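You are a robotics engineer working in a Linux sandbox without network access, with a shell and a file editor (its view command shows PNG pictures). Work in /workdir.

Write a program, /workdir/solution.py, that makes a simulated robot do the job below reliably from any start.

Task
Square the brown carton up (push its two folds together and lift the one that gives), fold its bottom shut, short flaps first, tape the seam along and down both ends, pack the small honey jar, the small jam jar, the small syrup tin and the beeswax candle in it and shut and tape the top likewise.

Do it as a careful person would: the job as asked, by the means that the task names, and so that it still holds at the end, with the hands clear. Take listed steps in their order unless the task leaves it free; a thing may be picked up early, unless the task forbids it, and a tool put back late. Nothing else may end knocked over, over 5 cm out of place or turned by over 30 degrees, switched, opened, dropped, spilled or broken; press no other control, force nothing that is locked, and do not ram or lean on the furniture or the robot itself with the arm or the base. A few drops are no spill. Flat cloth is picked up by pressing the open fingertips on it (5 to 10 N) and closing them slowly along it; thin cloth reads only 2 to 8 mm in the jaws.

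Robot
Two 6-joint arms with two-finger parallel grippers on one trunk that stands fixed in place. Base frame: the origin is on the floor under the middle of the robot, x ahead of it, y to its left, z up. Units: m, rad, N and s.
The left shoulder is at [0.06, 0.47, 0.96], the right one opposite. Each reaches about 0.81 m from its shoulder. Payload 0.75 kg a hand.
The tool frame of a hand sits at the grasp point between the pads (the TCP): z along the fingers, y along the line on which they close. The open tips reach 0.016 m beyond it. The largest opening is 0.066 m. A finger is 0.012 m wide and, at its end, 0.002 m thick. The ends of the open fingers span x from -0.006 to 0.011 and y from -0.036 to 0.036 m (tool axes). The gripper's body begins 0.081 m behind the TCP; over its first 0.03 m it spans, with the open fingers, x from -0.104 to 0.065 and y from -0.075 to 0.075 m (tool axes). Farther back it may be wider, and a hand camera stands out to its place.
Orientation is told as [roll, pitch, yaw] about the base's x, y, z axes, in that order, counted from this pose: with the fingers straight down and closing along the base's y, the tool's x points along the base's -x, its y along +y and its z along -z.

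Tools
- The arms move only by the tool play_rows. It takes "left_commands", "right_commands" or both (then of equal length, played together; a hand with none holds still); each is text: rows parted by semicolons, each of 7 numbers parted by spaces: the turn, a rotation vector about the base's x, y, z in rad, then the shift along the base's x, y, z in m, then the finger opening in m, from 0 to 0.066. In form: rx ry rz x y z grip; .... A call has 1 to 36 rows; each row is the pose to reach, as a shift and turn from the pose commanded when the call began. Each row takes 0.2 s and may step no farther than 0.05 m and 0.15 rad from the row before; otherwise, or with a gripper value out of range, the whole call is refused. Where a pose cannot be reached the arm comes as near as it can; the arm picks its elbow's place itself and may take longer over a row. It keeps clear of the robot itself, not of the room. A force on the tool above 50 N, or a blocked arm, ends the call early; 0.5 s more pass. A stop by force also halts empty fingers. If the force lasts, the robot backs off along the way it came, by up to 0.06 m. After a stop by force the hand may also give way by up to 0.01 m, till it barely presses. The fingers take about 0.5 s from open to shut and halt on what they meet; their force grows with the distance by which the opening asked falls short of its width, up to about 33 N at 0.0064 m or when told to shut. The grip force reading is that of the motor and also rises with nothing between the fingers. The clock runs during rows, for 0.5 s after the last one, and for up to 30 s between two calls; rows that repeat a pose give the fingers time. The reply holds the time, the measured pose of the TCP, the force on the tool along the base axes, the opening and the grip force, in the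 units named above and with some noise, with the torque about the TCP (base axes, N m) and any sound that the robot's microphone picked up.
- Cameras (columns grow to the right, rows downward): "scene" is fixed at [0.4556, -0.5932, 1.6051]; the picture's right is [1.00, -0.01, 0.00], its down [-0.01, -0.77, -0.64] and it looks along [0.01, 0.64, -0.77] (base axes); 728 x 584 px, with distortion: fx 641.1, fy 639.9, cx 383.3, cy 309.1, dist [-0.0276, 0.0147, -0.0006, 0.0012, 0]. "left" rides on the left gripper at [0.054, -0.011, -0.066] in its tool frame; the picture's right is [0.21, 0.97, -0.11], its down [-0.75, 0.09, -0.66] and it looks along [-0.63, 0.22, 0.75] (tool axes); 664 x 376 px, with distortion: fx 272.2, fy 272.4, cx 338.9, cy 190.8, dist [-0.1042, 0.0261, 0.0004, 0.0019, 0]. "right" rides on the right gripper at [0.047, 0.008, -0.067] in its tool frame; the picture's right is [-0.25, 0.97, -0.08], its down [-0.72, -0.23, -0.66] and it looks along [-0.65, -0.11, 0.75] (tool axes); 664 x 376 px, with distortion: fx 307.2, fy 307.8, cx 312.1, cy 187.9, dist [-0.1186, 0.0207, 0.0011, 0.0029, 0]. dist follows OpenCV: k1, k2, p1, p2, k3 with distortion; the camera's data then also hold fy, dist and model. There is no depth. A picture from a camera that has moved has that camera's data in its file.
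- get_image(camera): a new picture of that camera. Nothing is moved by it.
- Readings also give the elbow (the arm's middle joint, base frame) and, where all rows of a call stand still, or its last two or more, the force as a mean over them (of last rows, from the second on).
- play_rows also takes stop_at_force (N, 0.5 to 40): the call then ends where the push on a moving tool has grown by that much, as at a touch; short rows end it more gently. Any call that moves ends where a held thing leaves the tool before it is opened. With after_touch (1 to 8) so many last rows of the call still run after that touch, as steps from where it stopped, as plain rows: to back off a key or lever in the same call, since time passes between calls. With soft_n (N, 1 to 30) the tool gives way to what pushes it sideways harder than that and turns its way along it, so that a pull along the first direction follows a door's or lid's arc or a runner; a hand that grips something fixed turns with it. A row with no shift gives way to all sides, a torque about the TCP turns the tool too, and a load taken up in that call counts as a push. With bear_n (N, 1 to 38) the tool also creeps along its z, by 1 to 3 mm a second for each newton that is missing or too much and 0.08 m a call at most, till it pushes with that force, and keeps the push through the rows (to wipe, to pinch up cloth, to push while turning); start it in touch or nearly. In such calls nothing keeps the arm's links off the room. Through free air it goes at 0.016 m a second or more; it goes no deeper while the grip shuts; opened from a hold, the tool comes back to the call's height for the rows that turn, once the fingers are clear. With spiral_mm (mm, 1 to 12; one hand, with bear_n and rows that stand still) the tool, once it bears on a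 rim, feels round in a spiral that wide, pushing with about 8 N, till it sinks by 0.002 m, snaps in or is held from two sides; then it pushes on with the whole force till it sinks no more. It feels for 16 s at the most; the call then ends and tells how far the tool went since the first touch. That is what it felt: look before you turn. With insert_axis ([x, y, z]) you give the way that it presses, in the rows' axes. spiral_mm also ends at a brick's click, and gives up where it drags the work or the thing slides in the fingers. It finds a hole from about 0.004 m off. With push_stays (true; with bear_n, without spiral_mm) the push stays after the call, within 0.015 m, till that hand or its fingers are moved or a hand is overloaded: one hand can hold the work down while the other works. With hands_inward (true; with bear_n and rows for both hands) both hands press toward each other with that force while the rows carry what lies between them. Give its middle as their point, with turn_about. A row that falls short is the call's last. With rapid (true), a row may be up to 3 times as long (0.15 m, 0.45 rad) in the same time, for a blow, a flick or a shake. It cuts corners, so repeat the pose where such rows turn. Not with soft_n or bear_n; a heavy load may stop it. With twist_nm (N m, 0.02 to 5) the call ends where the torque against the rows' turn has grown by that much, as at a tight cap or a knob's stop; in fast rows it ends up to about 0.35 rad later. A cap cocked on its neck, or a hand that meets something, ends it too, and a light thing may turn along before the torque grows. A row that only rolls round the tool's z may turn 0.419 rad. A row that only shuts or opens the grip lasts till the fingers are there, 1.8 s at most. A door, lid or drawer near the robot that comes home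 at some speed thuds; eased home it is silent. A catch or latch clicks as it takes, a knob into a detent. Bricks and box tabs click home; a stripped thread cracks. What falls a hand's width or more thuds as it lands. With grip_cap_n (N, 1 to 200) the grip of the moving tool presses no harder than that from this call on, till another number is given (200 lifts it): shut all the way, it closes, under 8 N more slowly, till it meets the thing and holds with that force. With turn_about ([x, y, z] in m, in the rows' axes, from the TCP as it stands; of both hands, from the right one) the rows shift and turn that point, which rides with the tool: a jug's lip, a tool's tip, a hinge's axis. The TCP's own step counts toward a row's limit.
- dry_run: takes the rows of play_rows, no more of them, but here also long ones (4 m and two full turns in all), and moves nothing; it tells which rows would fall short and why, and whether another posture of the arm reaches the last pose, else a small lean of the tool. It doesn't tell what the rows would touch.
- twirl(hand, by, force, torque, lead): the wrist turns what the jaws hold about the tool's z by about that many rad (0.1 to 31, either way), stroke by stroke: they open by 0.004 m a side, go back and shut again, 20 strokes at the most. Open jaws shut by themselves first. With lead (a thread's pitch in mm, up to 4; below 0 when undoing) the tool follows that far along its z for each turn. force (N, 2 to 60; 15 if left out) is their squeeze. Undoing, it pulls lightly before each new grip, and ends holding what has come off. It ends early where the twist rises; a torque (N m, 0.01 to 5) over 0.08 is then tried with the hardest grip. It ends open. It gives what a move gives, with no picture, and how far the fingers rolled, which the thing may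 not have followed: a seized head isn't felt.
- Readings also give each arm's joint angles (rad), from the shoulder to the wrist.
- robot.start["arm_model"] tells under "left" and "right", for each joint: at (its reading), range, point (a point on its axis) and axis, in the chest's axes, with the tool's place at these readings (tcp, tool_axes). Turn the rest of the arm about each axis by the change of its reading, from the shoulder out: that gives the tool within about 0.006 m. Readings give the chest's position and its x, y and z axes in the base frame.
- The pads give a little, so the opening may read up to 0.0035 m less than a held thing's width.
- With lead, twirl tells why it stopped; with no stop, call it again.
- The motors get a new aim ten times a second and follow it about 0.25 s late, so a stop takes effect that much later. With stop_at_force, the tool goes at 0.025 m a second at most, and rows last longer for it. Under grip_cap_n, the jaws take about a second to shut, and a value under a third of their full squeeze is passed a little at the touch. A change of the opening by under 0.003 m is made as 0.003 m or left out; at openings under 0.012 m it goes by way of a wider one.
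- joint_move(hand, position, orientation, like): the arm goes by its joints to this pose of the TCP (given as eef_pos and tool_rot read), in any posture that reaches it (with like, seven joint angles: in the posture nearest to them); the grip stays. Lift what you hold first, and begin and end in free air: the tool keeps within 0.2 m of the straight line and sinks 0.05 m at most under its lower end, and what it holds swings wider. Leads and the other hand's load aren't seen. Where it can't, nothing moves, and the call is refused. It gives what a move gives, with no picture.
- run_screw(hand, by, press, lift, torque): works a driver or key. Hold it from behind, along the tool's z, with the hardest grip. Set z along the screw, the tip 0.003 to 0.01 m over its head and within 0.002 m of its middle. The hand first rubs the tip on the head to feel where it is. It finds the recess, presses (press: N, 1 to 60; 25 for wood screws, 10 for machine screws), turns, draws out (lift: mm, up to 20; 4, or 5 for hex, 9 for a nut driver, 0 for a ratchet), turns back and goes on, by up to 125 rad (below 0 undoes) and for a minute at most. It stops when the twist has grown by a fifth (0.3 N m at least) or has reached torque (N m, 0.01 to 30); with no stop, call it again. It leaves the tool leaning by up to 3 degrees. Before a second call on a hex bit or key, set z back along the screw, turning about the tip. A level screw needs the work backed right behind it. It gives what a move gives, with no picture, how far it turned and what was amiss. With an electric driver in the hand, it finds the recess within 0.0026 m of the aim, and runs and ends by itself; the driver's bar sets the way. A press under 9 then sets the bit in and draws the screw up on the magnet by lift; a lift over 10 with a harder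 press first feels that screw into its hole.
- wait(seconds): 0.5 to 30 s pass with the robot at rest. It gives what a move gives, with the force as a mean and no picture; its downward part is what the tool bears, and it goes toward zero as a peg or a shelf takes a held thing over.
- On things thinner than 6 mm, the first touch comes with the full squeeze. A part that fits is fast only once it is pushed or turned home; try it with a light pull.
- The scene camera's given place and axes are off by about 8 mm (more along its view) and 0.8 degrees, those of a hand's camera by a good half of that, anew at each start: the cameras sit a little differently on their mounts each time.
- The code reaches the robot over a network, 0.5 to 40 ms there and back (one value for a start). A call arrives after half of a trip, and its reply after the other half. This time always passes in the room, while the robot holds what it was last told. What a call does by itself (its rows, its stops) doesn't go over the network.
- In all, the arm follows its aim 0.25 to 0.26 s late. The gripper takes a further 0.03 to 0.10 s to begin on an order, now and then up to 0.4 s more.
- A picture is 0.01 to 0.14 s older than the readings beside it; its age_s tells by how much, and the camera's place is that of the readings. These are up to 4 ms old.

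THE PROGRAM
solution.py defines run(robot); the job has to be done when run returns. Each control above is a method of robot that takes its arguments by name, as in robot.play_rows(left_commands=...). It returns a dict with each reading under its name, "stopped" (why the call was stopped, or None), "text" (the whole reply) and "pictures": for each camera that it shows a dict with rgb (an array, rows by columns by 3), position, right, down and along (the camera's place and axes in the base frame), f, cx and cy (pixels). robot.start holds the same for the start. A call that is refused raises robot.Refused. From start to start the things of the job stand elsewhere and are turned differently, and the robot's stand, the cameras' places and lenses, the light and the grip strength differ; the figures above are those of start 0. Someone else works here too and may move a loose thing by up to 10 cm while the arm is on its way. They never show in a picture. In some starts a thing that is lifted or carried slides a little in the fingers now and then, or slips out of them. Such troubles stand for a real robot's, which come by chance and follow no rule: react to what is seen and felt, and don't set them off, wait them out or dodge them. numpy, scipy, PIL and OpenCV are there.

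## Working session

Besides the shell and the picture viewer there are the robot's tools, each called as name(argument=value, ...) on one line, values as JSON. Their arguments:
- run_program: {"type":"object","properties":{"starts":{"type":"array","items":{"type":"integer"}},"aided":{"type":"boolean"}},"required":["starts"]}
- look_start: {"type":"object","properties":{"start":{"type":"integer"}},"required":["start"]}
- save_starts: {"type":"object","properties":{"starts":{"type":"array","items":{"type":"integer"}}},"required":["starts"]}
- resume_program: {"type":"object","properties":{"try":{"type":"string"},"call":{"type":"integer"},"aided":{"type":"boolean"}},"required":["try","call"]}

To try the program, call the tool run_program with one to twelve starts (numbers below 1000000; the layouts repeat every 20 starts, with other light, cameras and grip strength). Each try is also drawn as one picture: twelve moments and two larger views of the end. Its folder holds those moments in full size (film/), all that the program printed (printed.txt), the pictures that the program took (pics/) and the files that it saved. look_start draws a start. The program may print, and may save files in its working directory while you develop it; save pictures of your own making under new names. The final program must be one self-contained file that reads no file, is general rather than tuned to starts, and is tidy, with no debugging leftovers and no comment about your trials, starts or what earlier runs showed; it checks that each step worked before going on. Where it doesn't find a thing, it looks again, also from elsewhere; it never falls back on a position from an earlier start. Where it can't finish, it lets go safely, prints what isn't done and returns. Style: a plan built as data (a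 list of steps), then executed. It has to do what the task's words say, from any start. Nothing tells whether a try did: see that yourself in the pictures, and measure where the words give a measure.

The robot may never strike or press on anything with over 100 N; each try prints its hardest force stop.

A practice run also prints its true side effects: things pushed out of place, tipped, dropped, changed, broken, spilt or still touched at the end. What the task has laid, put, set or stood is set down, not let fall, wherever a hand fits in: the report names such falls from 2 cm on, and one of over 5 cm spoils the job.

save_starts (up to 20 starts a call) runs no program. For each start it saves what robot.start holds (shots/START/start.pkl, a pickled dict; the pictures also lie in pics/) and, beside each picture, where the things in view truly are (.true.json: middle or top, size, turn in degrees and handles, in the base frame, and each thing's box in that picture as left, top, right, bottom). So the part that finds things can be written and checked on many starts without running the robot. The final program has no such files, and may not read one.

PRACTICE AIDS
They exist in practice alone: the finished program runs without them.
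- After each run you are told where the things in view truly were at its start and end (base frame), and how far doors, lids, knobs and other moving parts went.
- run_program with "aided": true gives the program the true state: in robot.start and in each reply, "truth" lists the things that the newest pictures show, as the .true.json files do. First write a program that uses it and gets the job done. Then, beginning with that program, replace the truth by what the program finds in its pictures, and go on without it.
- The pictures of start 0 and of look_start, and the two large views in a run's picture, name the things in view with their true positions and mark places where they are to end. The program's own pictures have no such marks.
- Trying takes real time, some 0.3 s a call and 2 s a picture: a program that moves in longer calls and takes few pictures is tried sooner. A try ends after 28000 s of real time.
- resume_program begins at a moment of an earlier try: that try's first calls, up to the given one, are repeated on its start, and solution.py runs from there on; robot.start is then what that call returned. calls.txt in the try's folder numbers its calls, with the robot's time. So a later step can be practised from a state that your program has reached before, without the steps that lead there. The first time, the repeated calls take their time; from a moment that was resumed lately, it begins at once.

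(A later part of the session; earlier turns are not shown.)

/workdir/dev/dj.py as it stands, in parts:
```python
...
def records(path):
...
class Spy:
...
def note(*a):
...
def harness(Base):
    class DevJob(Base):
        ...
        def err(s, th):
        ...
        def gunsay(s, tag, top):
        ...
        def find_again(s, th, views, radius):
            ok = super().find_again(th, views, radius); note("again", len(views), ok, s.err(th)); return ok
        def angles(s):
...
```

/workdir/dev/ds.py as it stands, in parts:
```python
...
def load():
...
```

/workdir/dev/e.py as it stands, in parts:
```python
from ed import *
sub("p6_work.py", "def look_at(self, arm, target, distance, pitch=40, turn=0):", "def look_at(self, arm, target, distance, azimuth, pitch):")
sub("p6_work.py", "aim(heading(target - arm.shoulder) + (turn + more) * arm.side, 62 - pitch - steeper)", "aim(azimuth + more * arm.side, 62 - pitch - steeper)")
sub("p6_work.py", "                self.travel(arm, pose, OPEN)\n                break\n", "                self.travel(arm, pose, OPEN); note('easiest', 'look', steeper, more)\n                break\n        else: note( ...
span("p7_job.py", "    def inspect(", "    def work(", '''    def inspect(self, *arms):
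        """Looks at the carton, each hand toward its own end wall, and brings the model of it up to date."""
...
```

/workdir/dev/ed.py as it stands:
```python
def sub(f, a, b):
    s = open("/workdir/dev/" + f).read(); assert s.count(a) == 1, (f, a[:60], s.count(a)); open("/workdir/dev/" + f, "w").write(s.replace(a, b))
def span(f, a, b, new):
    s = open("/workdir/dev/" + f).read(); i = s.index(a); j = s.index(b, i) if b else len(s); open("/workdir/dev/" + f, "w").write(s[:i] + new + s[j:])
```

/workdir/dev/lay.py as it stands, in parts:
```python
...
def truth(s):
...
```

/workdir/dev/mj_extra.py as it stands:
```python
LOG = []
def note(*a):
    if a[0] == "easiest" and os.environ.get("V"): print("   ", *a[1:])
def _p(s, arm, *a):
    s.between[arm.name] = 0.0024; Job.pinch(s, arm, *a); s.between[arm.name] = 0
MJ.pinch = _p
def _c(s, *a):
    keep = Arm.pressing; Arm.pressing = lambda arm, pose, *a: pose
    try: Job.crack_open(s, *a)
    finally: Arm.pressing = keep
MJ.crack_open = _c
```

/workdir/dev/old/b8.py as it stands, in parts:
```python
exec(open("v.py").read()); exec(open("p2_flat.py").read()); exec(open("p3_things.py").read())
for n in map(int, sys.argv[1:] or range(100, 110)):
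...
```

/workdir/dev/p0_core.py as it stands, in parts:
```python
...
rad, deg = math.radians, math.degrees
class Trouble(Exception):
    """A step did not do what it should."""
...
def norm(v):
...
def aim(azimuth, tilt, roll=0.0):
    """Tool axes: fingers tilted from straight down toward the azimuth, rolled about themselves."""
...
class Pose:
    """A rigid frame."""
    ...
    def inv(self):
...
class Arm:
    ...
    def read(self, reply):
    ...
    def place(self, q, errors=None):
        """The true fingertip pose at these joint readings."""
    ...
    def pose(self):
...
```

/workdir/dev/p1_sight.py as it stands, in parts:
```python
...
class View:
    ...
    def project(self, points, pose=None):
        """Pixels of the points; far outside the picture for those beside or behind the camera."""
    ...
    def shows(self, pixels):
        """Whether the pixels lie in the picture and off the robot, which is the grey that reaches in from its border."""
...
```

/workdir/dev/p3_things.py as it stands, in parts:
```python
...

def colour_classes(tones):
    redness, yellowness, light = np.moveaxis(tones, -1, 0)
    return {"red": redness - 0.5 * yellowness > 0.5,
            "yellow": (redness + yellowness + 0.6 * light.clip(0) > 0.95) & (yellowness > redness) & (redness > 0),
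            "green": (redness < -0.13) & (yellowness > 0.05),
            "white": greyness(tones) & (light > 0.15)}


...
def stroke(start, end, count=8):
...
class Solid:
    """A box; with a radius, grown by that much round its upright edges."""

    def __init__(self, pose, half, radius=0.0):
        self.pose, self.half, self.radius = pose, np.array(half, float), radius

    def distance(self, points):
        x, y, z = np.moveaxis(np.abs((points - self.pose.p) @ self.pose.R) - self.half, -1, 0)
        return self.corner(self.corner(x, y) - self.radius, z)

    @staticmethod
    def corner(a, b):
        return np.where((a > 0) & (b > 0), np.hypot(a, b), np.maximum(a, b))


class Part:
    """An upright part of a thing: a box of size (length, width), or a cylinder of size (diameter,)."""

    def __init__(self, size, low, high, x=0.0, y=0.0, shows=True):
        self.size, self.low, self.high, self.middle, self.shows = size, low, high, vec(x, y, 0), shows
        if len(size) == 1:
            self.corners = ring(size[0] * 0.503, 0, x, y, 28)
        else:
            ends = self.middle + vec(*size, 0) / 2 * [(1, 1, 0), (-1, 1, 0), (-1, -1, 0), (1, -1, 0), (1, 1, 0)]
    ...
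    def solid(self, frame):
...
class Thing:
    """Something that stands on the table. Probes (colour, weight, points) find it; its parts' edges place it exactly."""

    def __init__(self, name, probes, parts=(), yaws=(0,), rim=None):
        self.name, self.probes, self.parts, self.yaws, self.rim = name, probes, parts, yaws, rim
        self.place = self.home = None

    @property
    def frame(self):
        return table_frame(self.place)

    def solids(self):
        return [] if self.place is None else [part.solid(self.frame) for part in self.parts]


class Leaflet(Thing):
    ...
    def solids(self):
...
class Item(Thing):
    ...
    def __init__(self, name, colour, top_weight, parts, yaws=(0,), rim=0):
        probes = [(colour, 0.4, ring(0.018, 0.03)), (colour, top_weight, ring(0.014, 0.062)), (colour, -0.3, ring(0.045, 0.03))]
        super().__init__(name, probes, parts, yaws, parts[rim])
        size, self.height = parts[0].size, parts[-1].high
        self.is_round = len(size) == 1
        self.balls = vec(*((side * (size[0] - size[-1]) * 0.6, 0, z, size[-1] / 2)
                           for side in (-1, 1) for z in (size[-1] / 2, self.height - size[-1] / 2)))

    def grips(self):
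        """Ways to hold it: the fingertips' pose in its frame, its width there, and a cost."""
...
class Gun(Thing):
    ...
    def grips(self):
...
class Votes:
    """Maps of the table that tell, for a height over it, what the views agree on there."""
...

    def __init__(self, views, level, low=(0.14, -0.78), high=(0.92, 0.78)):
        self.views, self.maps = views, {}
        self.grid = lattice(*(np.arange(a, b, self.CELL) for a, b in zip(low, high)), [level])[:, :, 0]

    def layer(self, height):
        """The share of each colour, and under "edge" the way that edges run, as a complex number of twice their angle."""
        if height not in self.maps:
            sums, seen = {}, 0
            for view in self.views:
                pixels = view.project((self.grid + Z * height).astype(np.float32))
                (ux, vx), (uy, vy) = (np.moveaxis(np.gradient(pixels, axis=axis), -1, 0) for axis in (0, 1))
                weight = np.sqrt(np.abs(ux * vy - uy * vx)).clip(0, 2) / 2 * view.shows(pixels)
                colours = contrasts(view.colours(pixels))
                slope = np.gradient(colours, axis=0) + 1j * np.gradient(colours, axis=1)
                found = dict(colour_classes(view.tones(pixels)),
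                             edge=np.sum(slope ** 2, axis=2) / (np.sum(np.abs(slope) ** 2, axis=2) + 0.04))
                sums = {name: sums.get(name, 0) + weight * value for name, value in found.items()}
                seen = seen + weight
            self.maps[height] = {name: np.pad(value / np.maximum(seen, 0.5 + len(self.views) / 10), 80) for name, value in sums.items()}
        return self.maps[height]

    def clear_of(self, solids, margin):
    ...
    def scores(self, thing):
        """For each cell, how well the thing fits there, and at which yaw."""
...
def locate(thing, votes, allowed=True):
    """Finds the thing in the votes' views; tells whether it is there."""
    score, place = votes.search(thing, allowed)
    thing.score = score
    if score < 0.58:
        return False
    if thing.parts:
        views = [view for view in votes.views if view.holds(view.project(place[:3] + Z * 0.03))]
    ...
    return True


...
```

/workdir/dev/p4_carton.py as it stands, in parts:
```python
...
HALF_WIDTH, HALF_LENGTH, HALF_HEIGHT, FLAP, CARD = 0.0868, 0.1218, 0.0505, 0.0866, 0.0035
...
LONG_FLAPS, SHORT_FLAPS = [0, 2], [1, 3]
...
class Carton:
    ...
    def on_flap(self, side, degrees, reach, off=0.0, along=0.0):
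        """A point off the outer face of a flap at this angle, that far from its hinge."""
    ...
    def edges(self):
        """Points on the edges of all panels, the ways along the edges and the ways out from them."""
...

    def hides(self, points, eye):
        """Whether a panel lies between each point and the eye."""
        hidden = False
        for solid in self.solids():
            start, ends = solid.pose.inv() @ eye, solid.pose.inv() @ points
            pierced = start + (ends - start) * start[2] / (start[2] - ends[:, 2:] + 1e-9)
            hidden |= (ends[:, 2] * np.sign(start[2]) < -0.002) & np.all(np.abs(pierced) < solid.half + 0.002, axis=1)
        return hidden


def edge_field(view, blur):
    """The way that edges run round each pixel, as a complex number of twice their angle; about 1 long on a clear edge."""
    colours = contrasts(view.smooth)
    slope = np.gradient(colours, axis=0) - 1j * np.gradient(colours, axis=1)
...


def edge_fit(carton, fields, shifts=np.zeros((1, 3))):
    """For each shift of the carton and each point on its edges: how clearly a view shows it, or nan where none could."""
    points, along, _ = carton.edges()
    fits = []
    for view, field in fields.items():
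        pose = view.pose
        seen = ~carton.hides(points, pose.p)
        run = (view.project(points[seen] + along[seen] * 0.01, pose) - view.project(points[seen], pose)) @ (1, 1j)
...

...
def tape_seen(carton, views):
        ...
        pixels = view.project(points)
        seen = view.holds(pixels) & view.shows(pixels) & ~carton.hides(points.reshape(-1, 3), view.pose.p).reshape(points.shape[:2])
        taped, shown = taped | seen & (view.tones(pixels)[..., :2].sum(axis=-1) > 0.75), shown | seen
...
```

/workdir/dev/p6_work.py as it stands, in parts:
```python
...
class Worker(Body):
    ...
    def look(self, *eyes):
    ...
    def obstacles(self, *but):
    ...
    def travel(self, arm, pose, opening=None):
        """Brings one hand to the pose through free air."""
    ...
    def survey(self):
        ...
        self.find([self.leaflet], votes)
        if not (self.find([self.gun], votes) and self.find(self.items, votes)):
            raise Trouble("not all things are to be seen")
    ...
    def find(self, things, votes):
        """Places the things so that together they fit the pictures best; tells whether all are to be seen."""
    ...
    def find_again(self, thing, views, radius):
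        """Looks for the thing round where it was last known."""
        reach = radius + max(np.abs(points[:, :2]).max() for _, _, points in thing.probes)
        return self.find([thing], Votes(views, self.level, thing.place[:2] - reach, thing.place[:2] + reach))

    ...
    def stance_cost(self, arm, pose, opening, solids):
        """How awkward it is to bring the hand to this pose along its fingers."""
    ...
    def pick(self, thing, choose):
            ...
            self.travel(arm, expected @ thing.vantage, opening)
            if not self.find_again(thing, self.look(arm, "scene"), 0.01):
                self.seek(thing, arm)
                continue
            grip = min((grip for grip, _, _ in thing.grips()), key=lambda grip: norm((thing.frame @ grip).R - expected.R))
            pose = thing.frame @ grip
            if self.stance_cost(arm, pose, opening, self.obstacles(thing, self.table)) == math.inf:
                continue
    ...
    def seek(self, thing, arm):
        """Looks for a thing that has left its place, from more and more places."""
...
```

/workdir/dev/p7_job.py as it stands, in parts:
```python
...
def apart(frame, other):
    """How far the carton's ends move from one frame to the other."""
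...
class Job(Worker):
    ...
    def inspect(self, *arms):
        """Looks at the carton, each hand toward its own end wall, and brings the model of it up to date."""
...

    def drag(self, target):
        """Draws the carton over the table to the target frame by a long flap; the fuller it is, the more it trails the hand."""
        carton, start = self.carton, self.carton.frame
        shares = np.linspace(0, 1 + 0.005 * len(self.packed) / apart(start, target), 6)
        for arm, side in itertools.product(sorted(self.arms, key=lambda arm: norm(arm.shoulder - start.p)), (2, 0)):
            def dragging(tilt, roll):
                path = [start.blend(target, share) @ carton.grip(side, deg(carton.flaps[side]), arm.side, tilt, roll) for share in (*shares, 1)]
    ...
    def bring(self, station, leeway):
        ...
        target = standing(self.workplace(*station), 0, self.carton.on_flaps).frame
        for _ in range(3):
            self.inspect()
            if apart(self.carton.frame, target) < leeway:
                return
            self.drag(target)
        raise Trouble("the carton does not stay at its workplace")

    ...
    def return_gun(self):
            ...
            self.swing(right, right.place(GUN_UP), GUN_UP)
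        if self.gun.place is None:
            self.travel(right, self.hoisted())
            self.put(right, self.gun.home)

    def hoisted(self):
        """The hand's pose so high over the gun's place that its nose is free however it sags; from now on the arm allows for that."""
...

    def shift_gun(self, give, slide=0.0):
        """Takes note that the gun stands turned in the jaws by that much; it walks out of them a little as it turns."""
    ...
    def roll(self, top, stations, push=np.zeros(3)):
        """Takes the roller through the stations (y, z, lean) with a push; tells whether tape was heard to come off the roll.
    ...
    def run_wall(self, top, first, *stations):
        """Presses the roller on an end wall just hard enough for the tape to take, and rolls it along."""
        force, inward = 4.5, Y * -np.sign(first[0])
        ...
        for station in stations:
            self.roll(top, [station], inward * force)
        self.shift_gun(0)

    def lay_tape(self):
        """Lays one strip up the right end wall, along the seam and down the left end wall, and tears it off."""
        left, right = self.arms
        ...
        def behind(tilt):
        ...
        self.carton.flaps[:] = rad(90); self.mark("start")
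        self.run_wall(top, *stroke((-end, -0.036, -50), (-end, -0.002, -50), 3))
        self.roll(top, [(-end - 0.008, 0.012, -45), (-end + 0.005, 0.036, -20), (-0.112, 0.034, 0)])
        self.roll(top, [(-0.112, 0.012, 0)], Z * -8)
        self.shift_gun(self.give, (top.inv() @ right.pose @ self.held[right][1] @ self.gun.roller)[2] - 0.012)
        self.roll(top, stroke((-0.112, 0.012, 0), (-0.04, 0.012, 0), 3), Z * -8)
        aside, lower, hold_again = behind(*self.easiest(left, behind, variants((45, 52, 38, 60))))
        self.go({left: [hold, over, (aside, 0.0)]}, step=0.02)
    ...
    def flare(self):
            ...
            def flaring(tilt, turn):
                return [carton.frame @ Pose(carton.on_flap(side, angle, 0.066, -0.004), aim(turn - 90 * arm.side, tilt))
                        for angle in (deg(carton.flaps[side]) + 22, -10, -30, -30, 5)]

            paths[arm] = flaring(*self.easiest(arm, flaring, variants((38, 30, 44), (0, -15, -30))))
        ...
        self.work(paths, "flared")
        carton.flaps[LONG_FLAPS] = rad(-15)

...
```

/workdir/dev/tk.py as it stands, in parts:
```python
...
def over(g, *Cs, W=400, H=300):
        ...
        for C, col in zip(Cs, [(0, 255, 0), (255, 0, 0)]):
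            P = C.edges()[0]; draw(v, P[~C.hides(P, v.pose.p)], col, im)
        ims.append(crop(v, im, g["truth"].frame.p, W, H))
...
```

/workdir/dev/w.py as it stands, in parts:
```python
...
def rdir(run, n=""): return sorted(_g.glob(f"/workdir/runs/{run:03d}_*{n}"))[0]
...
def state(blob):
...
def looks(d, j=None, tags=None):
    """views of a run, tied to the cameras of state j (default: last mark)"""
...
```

View /workdir/my/b.png

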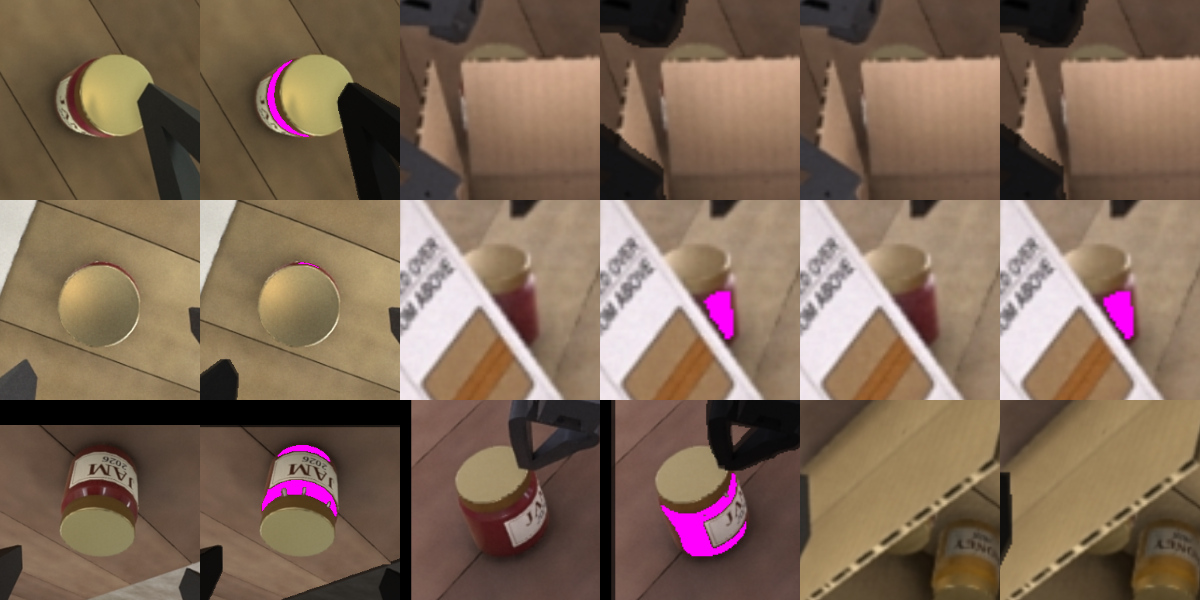

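```bash
cd /workdir/dev; PYTHONPATH=. python3 - <<'E'
from ed import *
sub("p3_things.py", """    @staticmethod
    def corner(""", '''    def hides(self, points, eye):
        """Whether the lines from the eye to the points pass through its box."""
        start, ways = self.pose.inv() @ eye, (points - eye) @ self.pose.R + 1e-9
        ends = np.stack([(self.half - start) / ways, (-self.half - start) / ways])
        enter, leave = ends.min(axis=0).max(axis=-1), ends.max(axis=0).min(axis=-1)
        return (0 < enter) & (enter < leave) & (leave < 1 - 0.003 / np.linalg.norm(ways, axis=-1))

    @staticmethod
    def corner(''')
sub("p3_things.py", """class Part:""", '''def in_sight(points, eye, solids):
    return ~np.any([solid.hides(points, eye) for solid in solids], axis=0)


class Part:''')
span("p4_carton.py", "\n    def hides(self", "\n\ndef edge_field", "")
sub("p4_carton.py", "seen = ~carton.hides(points, pose.p)", "seen = in_sight(points, pose.p, solids)")
sub("p4_carton.py", "    points, along, _ = carton.edges()\n    fits = []", "    (points, along, _), solids, fits = carton.edges(), carton.solids(), []")
sub("p4_carton.py", "~carton.hides(points, pose.p)", "in_sight(points, pose.p, carton.solids())")
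sub("p4_carton.py", "~carton.hides(points.reshape(-1, 3), view.pose.p).reshape(points.shape[:2])", "in_sight(points, view.pose.p, carton.solids())")
sub("p3_things.py", """    def __init__(self, views, level, low=(0.14, -0.78), high=(0.92, 0.78)):
        self.views, self.maps = views, {}""", """    def __init__(self, views, level, screens=(), low=(0.14, -0.78), high=(0.92, 0.78)):
        self.views, self.maps = views, {}""")
sub("p3_things.py", "[level])[:, :, 0]\n\n    def layer", "[level])[:, :, 0]\n        self.open = [in_sight(self.grid + Z * 0.045, view.pose.p, screens) for view in views]\n\n    def layer")
sub("p3_things.py", """            for view in self.views:
                pixels = view.project((self.grid""", """            for view, is_open in zip(self.views, self.open):
                pixels = view.project((self.grid""")
sub("p3_things.py", "/ 2 * view.shows(pixels)", "/ 2 * view.shows(pixels) * is_open")
sub("p3_things.py", "axis=2) + 0.04))", "axis=2) + SOFT))")
sub("p3_things.py", "def colour_classes", "SOFT = 0.04\ndef colour_classes")
sub("p6_work.py", "Votes(views, self.level, thing.place[:2] - reach", "Votes(views, self.level, screens, thing.place[:2] - reach")
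sub("p6_work.py", "        return self.find([thing], Votes(", "        screens = self.leaflet.solids() + (self.carton.solids() if self.carton else [])\n        return self.find([thing], Votes(")
sub("p6_work.py", "        if not (self.find([self.gun], votes)", "        votes = Votes(views, self.level, self.leaflet.solids())\n        if not (self.find([self.gun], votes)")
sub("tk.py", "P[~C.hides(P, v.pose.p)]", "P[in_sight(P, v.pose.p, C.solids())]")
E
cat > va.py <<'E'
"""vantage looks: true and best false scores"""
exec(open("/workdir/dev/w.py").read())
def vantages(d):
    try: j, V = looks(d)
    except Exception: return
    last = None
    for v, u in zip(V, V[1:] + [None]):
        if not v.camera.arm or v.tag == "start": continue
        jj = v.then; a = getattr(jj, v.camera.name)
        for th in (*jj.items, jj.gun):
            t = next((t for k, t in v.T.items() if th.name in k), None)
            if th.place is not None and t and min(norm((th.frame @ g @ th.vantage).p - a.pose.p) for g, _, _ in th.grips()) < 0.008 and last != th.name:
                last = th.name; yield jj, th, [v] + [u] * bool(u and not u.camera.arm), jj.M @ np.array(t["centre"])
if __name__ == "__main__":
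    R = {}
    for d in sorted(glob.glob("/workdir/runs/*")):
        if int(d.split("/")[-1][:3]) not in (83, 84, 85, 93, 96, 97): continue
        for jj, th, views, c in vantages(d):
            if norm((c - th.place[:3])[:2]) > 0.02: continue
            reach = 0.01 + max(np.abs(p[:, :2]).max() for _, _, p in th.probes)
            if jj.carton: jj.carton.taped = False
            for SOFT in (0.04, 0.02, 0.01):
                vo = Votes(views, jj.level, jj.leaflet.solids() + (jj.carton.solids() if jj.carton else []), c[:2] - reach, c[:2] + reach); s = vo.scores(th)[0]; r = np.linalg.norm((vo.grid - c)[..., :2], axis=-1)
                free = vo.clear_of(jj.obstacles(jj.table, jj.flat, th), 0.015)
                R.setdefault((th.name, SOFT), []).append((s[r < 0.007].max(), s[(r > 0.015) & free].max(), s[(r > 0.04) & free].max()))
    for k, r in sorted(R.items()): r = np.array(r); print(k, len(r), np.sort(r[:, 0])[:4].round(2), np.sort(r[:, 1])[-3:].round(2), np.sort(r[:, 2])[-3:].round(2))
E
cat > sv.py <<'E'
"""survey: true and best false scores"""
exec(open("/workdir/dev/w.py").read())
R = {}
for d in [rdir(97, s) for s in (302, 303, 304, 309, 310, 311)] + [rdir(93, s) for s in (200, 206, 213, 218)]:
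    j, V = looks(d, state(next(records(d + "/marks.pkl"))["state"]), ["start"]); T = pickle.load(open(d + "/truth.pkl", "rb")); V = V[:33]
    for SOFT in (0.04, 0.015):
        vo = Votes(V, j.level, j.leaflet.solids())
        for th in j.items:
            s = vo.scores(th)[0]; r = np.linalg.norm((vo.grid - th.place[:3])[..., :2], axis=-1); free = vo.clear_of(j.obstacles(j.table, j.flat, th), 0.015) & (j.table.distance(vo.grid - Z * 0.1) < 0)
            R.setdefault((th.name, SOFT), []).append((s[r < 0.007].max(), s[(r > 0.04) & free].max()))
for k, r in sorted(R.items()): r = np.array(r); print(k, len(r), np.sort(r[:, 0])[:4].round(2), np.sort(r[:, 1])[-3:].round(2))
E
python3 va.py > /tmp/a.txt & python3 sv.py; wait; cat /tmp/a.txt
```

```text
('candle', 0.015) 10 [0.92 1.03 1.07 1.12] [0.42 0.43 0.54]
('candle', 0.04) 10 [0.9  1.01 1.05 1.1 ] [0.4  0.4  0.52]
('honey jar', 0.015) 10 [0.8  0.81 0.84 0.85] [0.23 0.27 0.38]
('honey jar', 0.04) 10 [0.74 0.77 0.77 0.8 ] [0.23 0.23 0.34]
('jam jar', 0.015) 10 [0.65 0.76 0.8  0.84] [0.27 0.28 0.3 ]
('jam jar', 0.04) 10 [0.59 0.68 0.74 0.77] [0.24 0.25 0.28]
('syrup tin', 0.015) 10 [0.93 0.98 0.99 1.01] [0.36 0.39 0.4 ]
('syrup tin', 0.04) 10 [0.88 0.94 0.94 0.98] [0.34 0.36 0.37]
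('candle', 0.01) 15 [0.87 1.13 1.19 1.2 ] [0.75 0.78 0.79] [0.53 0.55 0.56]
('candle', 0.02) 15 [0.86 1.12 1.18 1.2 ] [0.75 0.77 0.78] [0.53 0.54 0.55]
('candle', 0.04) 15 [0.84 1.11 1.17 1.18] [0.75 0.75 0.77] [0.52 0.53 0.54]
('honey jar', 0.01) 20 [0.75 0.79 0.79 0.82] [0.54 0.57 0.67] [0.28 0.31 0.35]
('honey jar', 0.02) 20 [0.72 0.77 0.77 0.78] [0.52 0.57 0.65] [0.28 0.29 0.33]
('honey jar', 0.04) 20 [0.68 0.73 0.73 0.73] [0.51 0.55 0.63] [0.26 0.27 0.31]
('jam jar', 0.01) 19 [0.61 0.65 0.66 0.75] [0.48 0.54 0.55] [0.29 0.34 0.34]
('jam jar', 0.02) 19 [0.58 0.62 0.63 0.73] [0.47 0.51 0.51] [0.27 0.31 0.33]
('jam jar', 0.04) 19 [0.54 0.58 0.58 0.68] [0.45 0.46 0.48] [0.25 0.29 0.32]
('syrup tin', 0.01) 12 [0.77 0.96 1.   1.08] [0.91 0.92 0.93] [0.68 0.69 0.7 ]
('syrup tin', 0.02) 12 [0.76 0.94 0.99 1.05] [0.9  0.91 0.91] [0.66 0.67 0.68]
('syrup tin', 0.04) 12 [0.74 0.92 0.96 1.01] [0.89 0.89 0.9 ] [0.63 0.66 0.66]
('tape gun', 0.01) 16 [0.76 0.77 0.8  0.91] [0.76 0.76 0.79] [0.69 0.71 0.72]
('tape gun', 0.02) 16 [0.76 0.77 0.8  0.91] [0.76 0.76 0.79] [0.69 0.71 0.72]
('tape gun', 0.04) 16 [0.76 0.77 0.8  0.91] [0.76 0.76 0.79] [0.69 0.71 0.72]
```

```bash
cd /workdir/dev; grep -h "^flared" ../runs/09[67]*/notes.txt | cut -c1-150; for s in 303 309; do grep "easiest packing\|^put" ../runs/097_start$s/notes.txt | sed 's/easiest packing//' | tr '\n' ';'; echo; done
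```

```text
flared L(-76,-3,114) e(1,0,-2) F(-8,8,0) R(77,2,110) e(0,0,-5) F(16,12,-1) kb=90 kt=-8 fb=90 ft=-8 lb=90 lw=89 rb=90
flared L(-77,-1,115) e(0,2,-1) F(-8,8,0) R(77,2,111) e(0,-1,-5) F(15,12,0) kb=90 kt=-9 fb=90 ft=-9 lb=90 lw=88 rb=90
flared L(-77,-3,115) e(0,1,-1) F(-7,8,0) R(77,4,111) e(0,1,-4) F(16,11,0) kb=90 kt=-9 fb=90 ft=-8 lb=90 lw=88 rb=90
flared L(-77,-4,115) e(0,-1,-1) F(-7,6,-1) R(77,3,113) e(0,0,-3) F(17,12,0) kb=90 kt=-9 fb=90 ft=-9 lb=90 lw=88 rb=90
put honey jar (0,-1,1);put candle (-3,-2,1); - drag d;put tape gun (-3,0,-1); - drag d; 0.8 (13,1000) right (34,-70,0);put honey jar (-3,-3,-1); - drag d; 1.8 (11,-4) left (-30,-52,0); 1.8 (11,-4) left (-30,-52,0); 1.8 (11,-4) left (-30,-52,0); 1.8 (11,-4) left (-30,-52,0); 1.8 (11,-4) left (-30,-52,0); 1.8 (11,-4) left (-30,-52,0); 1.7 (11,-4) left (-30,-52,0); 1.7 (11,-4) left (-30,-52,0); 1.7 (11,-4) left (-30,-52,0); 1.7 (11,-4) left (-30,-52,0);put jam jar (0,1,1); 0.4 (17,5) left (36,3,0);put syrup tin (-2,1,-2); - drag d; - drag d; 0.4 (17,-4) right (-34,11,0);put candle (-4,5,7); - drag d; - drag d; - drag d; - drag d; - drag d; - drag d; - drag d; - drag d; - drag d;
put honey jar (-3,-2,1);put jam jar (-2,3,1);put syrup tin (-3,-1,0); - drag d;put tape gun (-4,0,-1); 0.6 (14,1000) left (34,-70,0);put honey jar (0,2,2); - drag d; 0.9 (14,-4) left (-30,-52,0);put jam jar (-1,-2,7); 0.3 (17,4) right (36,3,0);put syrup tin (0,-3,0); - drag d; 0.4 (17,-4) right (-34,11,0);put candle (-4,2,0); - drag d;put tape gun (-5,2,-2);
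```

```bash
cd /workdir/dev; PYTHONPATH=. python3 - <<'E'
from ed import *
sub("p3_things.py", "SOFT = 0.04\n", "")
sub("p3_things.py", "+ SOFT))", "+ 0.01))")
sub("p3_things.py", """its parts' edges place it exactly.\"\"\"

""", """its parts' edges place it exactly.\"\"\"

    least_score = 0.6

""")
sub("p3_things.py", "    if score < 0.58:", "    if score < thing.least_score:")
sub("p3_things.py", "        self.is_round = len(size) == 1\n", "        self.is_round, self.least_score = len(size) == 1, 0.48 if top_weight < 0 else 0.66\n")
sub("p6_work.py", """            if not self.find_again(thing, self.look(arm, "scene"), 0.01):
                self.seek(thing, arm)
                continue
            grip = min((grip for grip, _, _ in thing.grips()), key=lambda grip: norm((thing.frame @ grip).R - expected.R))
            pose = thing.frame @ grip
            if self.stance_cost(""", """            if not self.find_again(thing, self.look(arm, "scene"), 0.08):
                self.seek(thing, arm)
                continue
            grip = min((grip for grip, _, _ in thing.grips()), key=lambda grip: norm((thing.frame @ grip).R - expected.R))
            pose = thing.frame @ grip
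            if norm(pose.p - expected.p) > 0.025 or self.stance_cost(""")
sub("p7_job.py", """        self.roll(top, [(-end - 0.008, 0.012, -45), (-end + 0.005, 0.036, -20), (-0.112, 0.034, 0)])
        self.roll(top, [(-0.112, 0.012, 0)], Z * -8)
        self.shift_gun(self.give, (top.inv() @ right.pose @ self.held[right][1] @ self.gun.roller)[2] - 0.012)
        self.roll(top, stroke((-0.112, 0.012, 0), (-0.04, 0.012, 0), 3), Z * -8)
""", """        top = top @ Pose(Y * np.clip(wall + end, -0.003, 0.012))
        self.roll(top, [(-end - 0.012, 0.012, -45), (-end + 0.003, 0.036, -20), (-0.107, 0.034, 0)])
        self.roll(top, [(-0.107, 0.012, 0)], Z * -8)
        if self.roller_over(top)[2] < 0.002:
            raise Trouble("the roller has missed the top")
        self.shift_gun(self.give, self.roller_over(top)[2] - 0.012)
        self.roll(top, stroke((-0.107, 0.012, 0), (-0.04, 0.012, 0), 3), Z * -8)
""")
sub("p7_job.py", "        self.run_wall(top, *stroke((-end, -0.036", "        wall = self.run_wall(top, *stroke((-end, -0.036")
sub("p7_job.py", """            self.roll(top, [station], inward * force)
        self.shift_gun(0)
""", """            self.roll(top, [station], inward * force)
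        felt = self.roller_over(top)[1]
        self.shift_gun(0)
        return felt
""")
sub("p7_job.py", "for the tape to take, and rolls it along.", "for the tape to take, and rolls it along; returns at which y.")
sub("p7_job.py", """    def shift_gun(self""", """    def roller_over(self, top):
        return top.inv() @ self.right.pose @ self.held[self.right][1] @ self.gun.roller

    def shift_gun(self""")
sub("p7_job.py", """        if self.gun.place is None:
            self.travel(right, self.hoisted())
""", """        if self.gun.place is None:
            self.shift_gun(0)
            self.travel(right, self.hoisted()); self.gunsay("hoisted %.4f" % (right.width - self.held[right][2]), Pose())
""")
sub("p7_job.py", """    def drag(self, target):
        \"\"\"Draws the carton over the table to the target frame by a long flap; the fuller it is, the more it trails the hand.\"\"\"
        carton, start = self.carton, self.carton.frame
        shares = np.linspace(0, 1 + 0.005 * len(self.packed) / apart(start, target), 6)
        for arm, side in itertools.product(sorted(self.arms, key=lambda arm: norm(arm.shoulder - start.p)), (2, 0)):
""", """    def drag(self, target, again):
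        \"\"\"Draws the carton over the table to the target frame by a long flap; the fuller it is, the more it trails the hand.

        The nearer hand is preferred, and when it is done again, the one whose end has stayed behind.
        \"\"\"
        def preference(arm):
            end = Y * HALF_LENGTH * arm.side
            return -norm(start @ end - target @ end) if again else norm(arm.shoulder - start.p)

        carton, start = self.carton, self.carton.frame
        shares = np.linspace(0, 1 + 0.005 * len(self.packed) / max(apart(start, target), 0.06), 6)
        for arm, side in itertools.product(sorted(self.arms, key=preference), (2, 0)):
""")
sub("p7_job.py", """        for _ in range(3):
            self.inspect()
            if apart(self.carton.frame, target) < leeway:
                return
            self.drag(target)
""", """        for again in range(4):
            self.inspect()
            if apart(self.carton.frame, target) < leeway + 0.003 * again:
                return
            self.drag(target, again)
""")
sub("p7_job.py", """                return [carton.frame @ Pose(carton.on_flap(side, angle, 0.066, -0.004), aim(turn - 90 * arm.side, tilt))
                        for angle in (deg(carton.flaps[side]) + 22, -10, -30, -30, 5)]
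""", """                stages = [(angle, 0.066) for angle in (deg(carton.flaps[side]) + 22, -10, -36, -36, 5)] + [(10, 0.11)]
                return [carton.frame @ Pose(carton.on_flap(side, *stage, -0.004), aim(turn - 90 * arm.side, tilt)) for stage in stages]
""")
sub("p7_job.py", "carton.flaps[LONG_FLAPS] = rad(-15)", "carton.flaps[LONG_FLAPS] = rad(-11)")
sub("dj.py", """            ok = super().find_again(th, views, radius); note("again", len(views), ok, s.err(th)); return ok""", """            ok = super().find_again(th, views, radius); note("again", len(views), ok, s.err(th) if s.robot.T else "%s %.2f" % (th.name, th.score)); return ok""")
E
./m3 | tr ';' '\n' | sed 's/dragd/d/g; s/,-\?[0-9]*)/)/g' | tr '\n' ';' | cut -c1-1500; grep MARK ../runs/097_start303/notes.txt | tail -1;  grep "MARK pack:a" ../runs/097_start311/notes.txt
```

```text
;0 tape the roller has missed the top ['tape:464', 'lay_tape:445'] hon(40)(38) jam(42)(50) can(57)(58) tap(64)  d d;;1 tape the roller has missed the top ['tape:464', 'lay_tape:445'] jam(47)(58) syr(36)(32) can(49)(56) tap(51)  d;;2 tape the roller has missed the top ['tape:464', 'lay_tape:445'] hon(53)(61) syr(36)(32) tap(37)  d d;;3 tape the roller has missed the top ['tape:464', 'lay_tape:445'] hon(55)(58) can(48)(49) tap(58)  d;;4 tape the roller has missed the top ['tape:464', 'lay_tape:445'] hon(52)(59) syr(47)(55) can(35)(35) tap(48)  d;;5 tape the roller has missed the top ['tape:464', 'lay_tape:445'] jam(39)(50) syr(57)(61) tap(40)  d;;6 tape the roller has missed the top ['tape:464', 'lay_tape:445'] jam(53)(49) syr(41)(29) tap(59)  d;;7 tape the roller has missed the top ['tape:464', 'lay_tape:445'] hon(35)(29) jam(48)(58) tap(52)  d;;8 tape the roller has missed the top ['tape:464', 'lay_tape:445'] hon(37)(34) syr(60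)(59) tap(45)  d;;9 tape the roller has missed the top ['tape:464', 'lay_tape:445'] hon(39)(50) jam(47)(59) syr(37)(31) tap(48)  d;;10 tape the roller has missed the top ['tape:464', 'lay_tape:445'] jam(33)(31) can(38)(31) tap(41)  d;;11 tape the roller has missed the top ['tape:464', 'lay_tape:445'] hon(37)(32) syr(48)(50) can(44)(55) tap(39)  d;;12 tape the roller has missed the top ['tape:464', 'lay_tape:445'] hon(60)(62) syr(47)(58) tap(60)  d d;;13 tape the roller has missed the top ['tape:464', 'lay_tape:445'] hon(37)(31) can(45)(49) tap(50)  d;;1
MARK fold_long:top call 471 t=881.6
MARK pack:a:0 call 325 t=636.3
```

```bash
cd /workdir/dev; echo "MJ.roller_over = lambda s, top: vec(0, -0.131, 0.012)" >> mj_extra.py; cat > m4 <<'E'
#!/bin/bash
/workdir/dev/m3 | sed 's/ dragd//g; s/,-\?[0-9]*)/)/g; s/[()]//g' | cut -c1-700 | head -8
E
chmod +x m4; ./m4; ./mkd
```

```text
0: 14l 9r 19l 18r; 1: 14r 16l 16l 18r; 2: 14l 9r 16l 18r; 3: 14r 16l 19l 18r; 4: 14r 16l 16l 18r; 5: 14r 16l 16l 18r; 6: 14r 9r 13l 15l; 7: 14l 12l 19r 18r; 8: 14r 16l 16l 18r; 9: 14l 12l 19r 18r; 10: 14r 16l 16l 18r; 11: 14r 9r 13l 15l; 12: 14l 9r 16r 12l; 13: 14r 9r 16l 15l; 14: 14l 9r 16l 18r; 15: 14r 11l 16r 12l; 16: 14r 9r 16l 15l; 17: 14l 9r 19r 15l; 18: 14l 9r 16r 15l; 19: 14l 12l 16r 18r; 
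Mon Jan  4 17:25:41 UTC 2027
```

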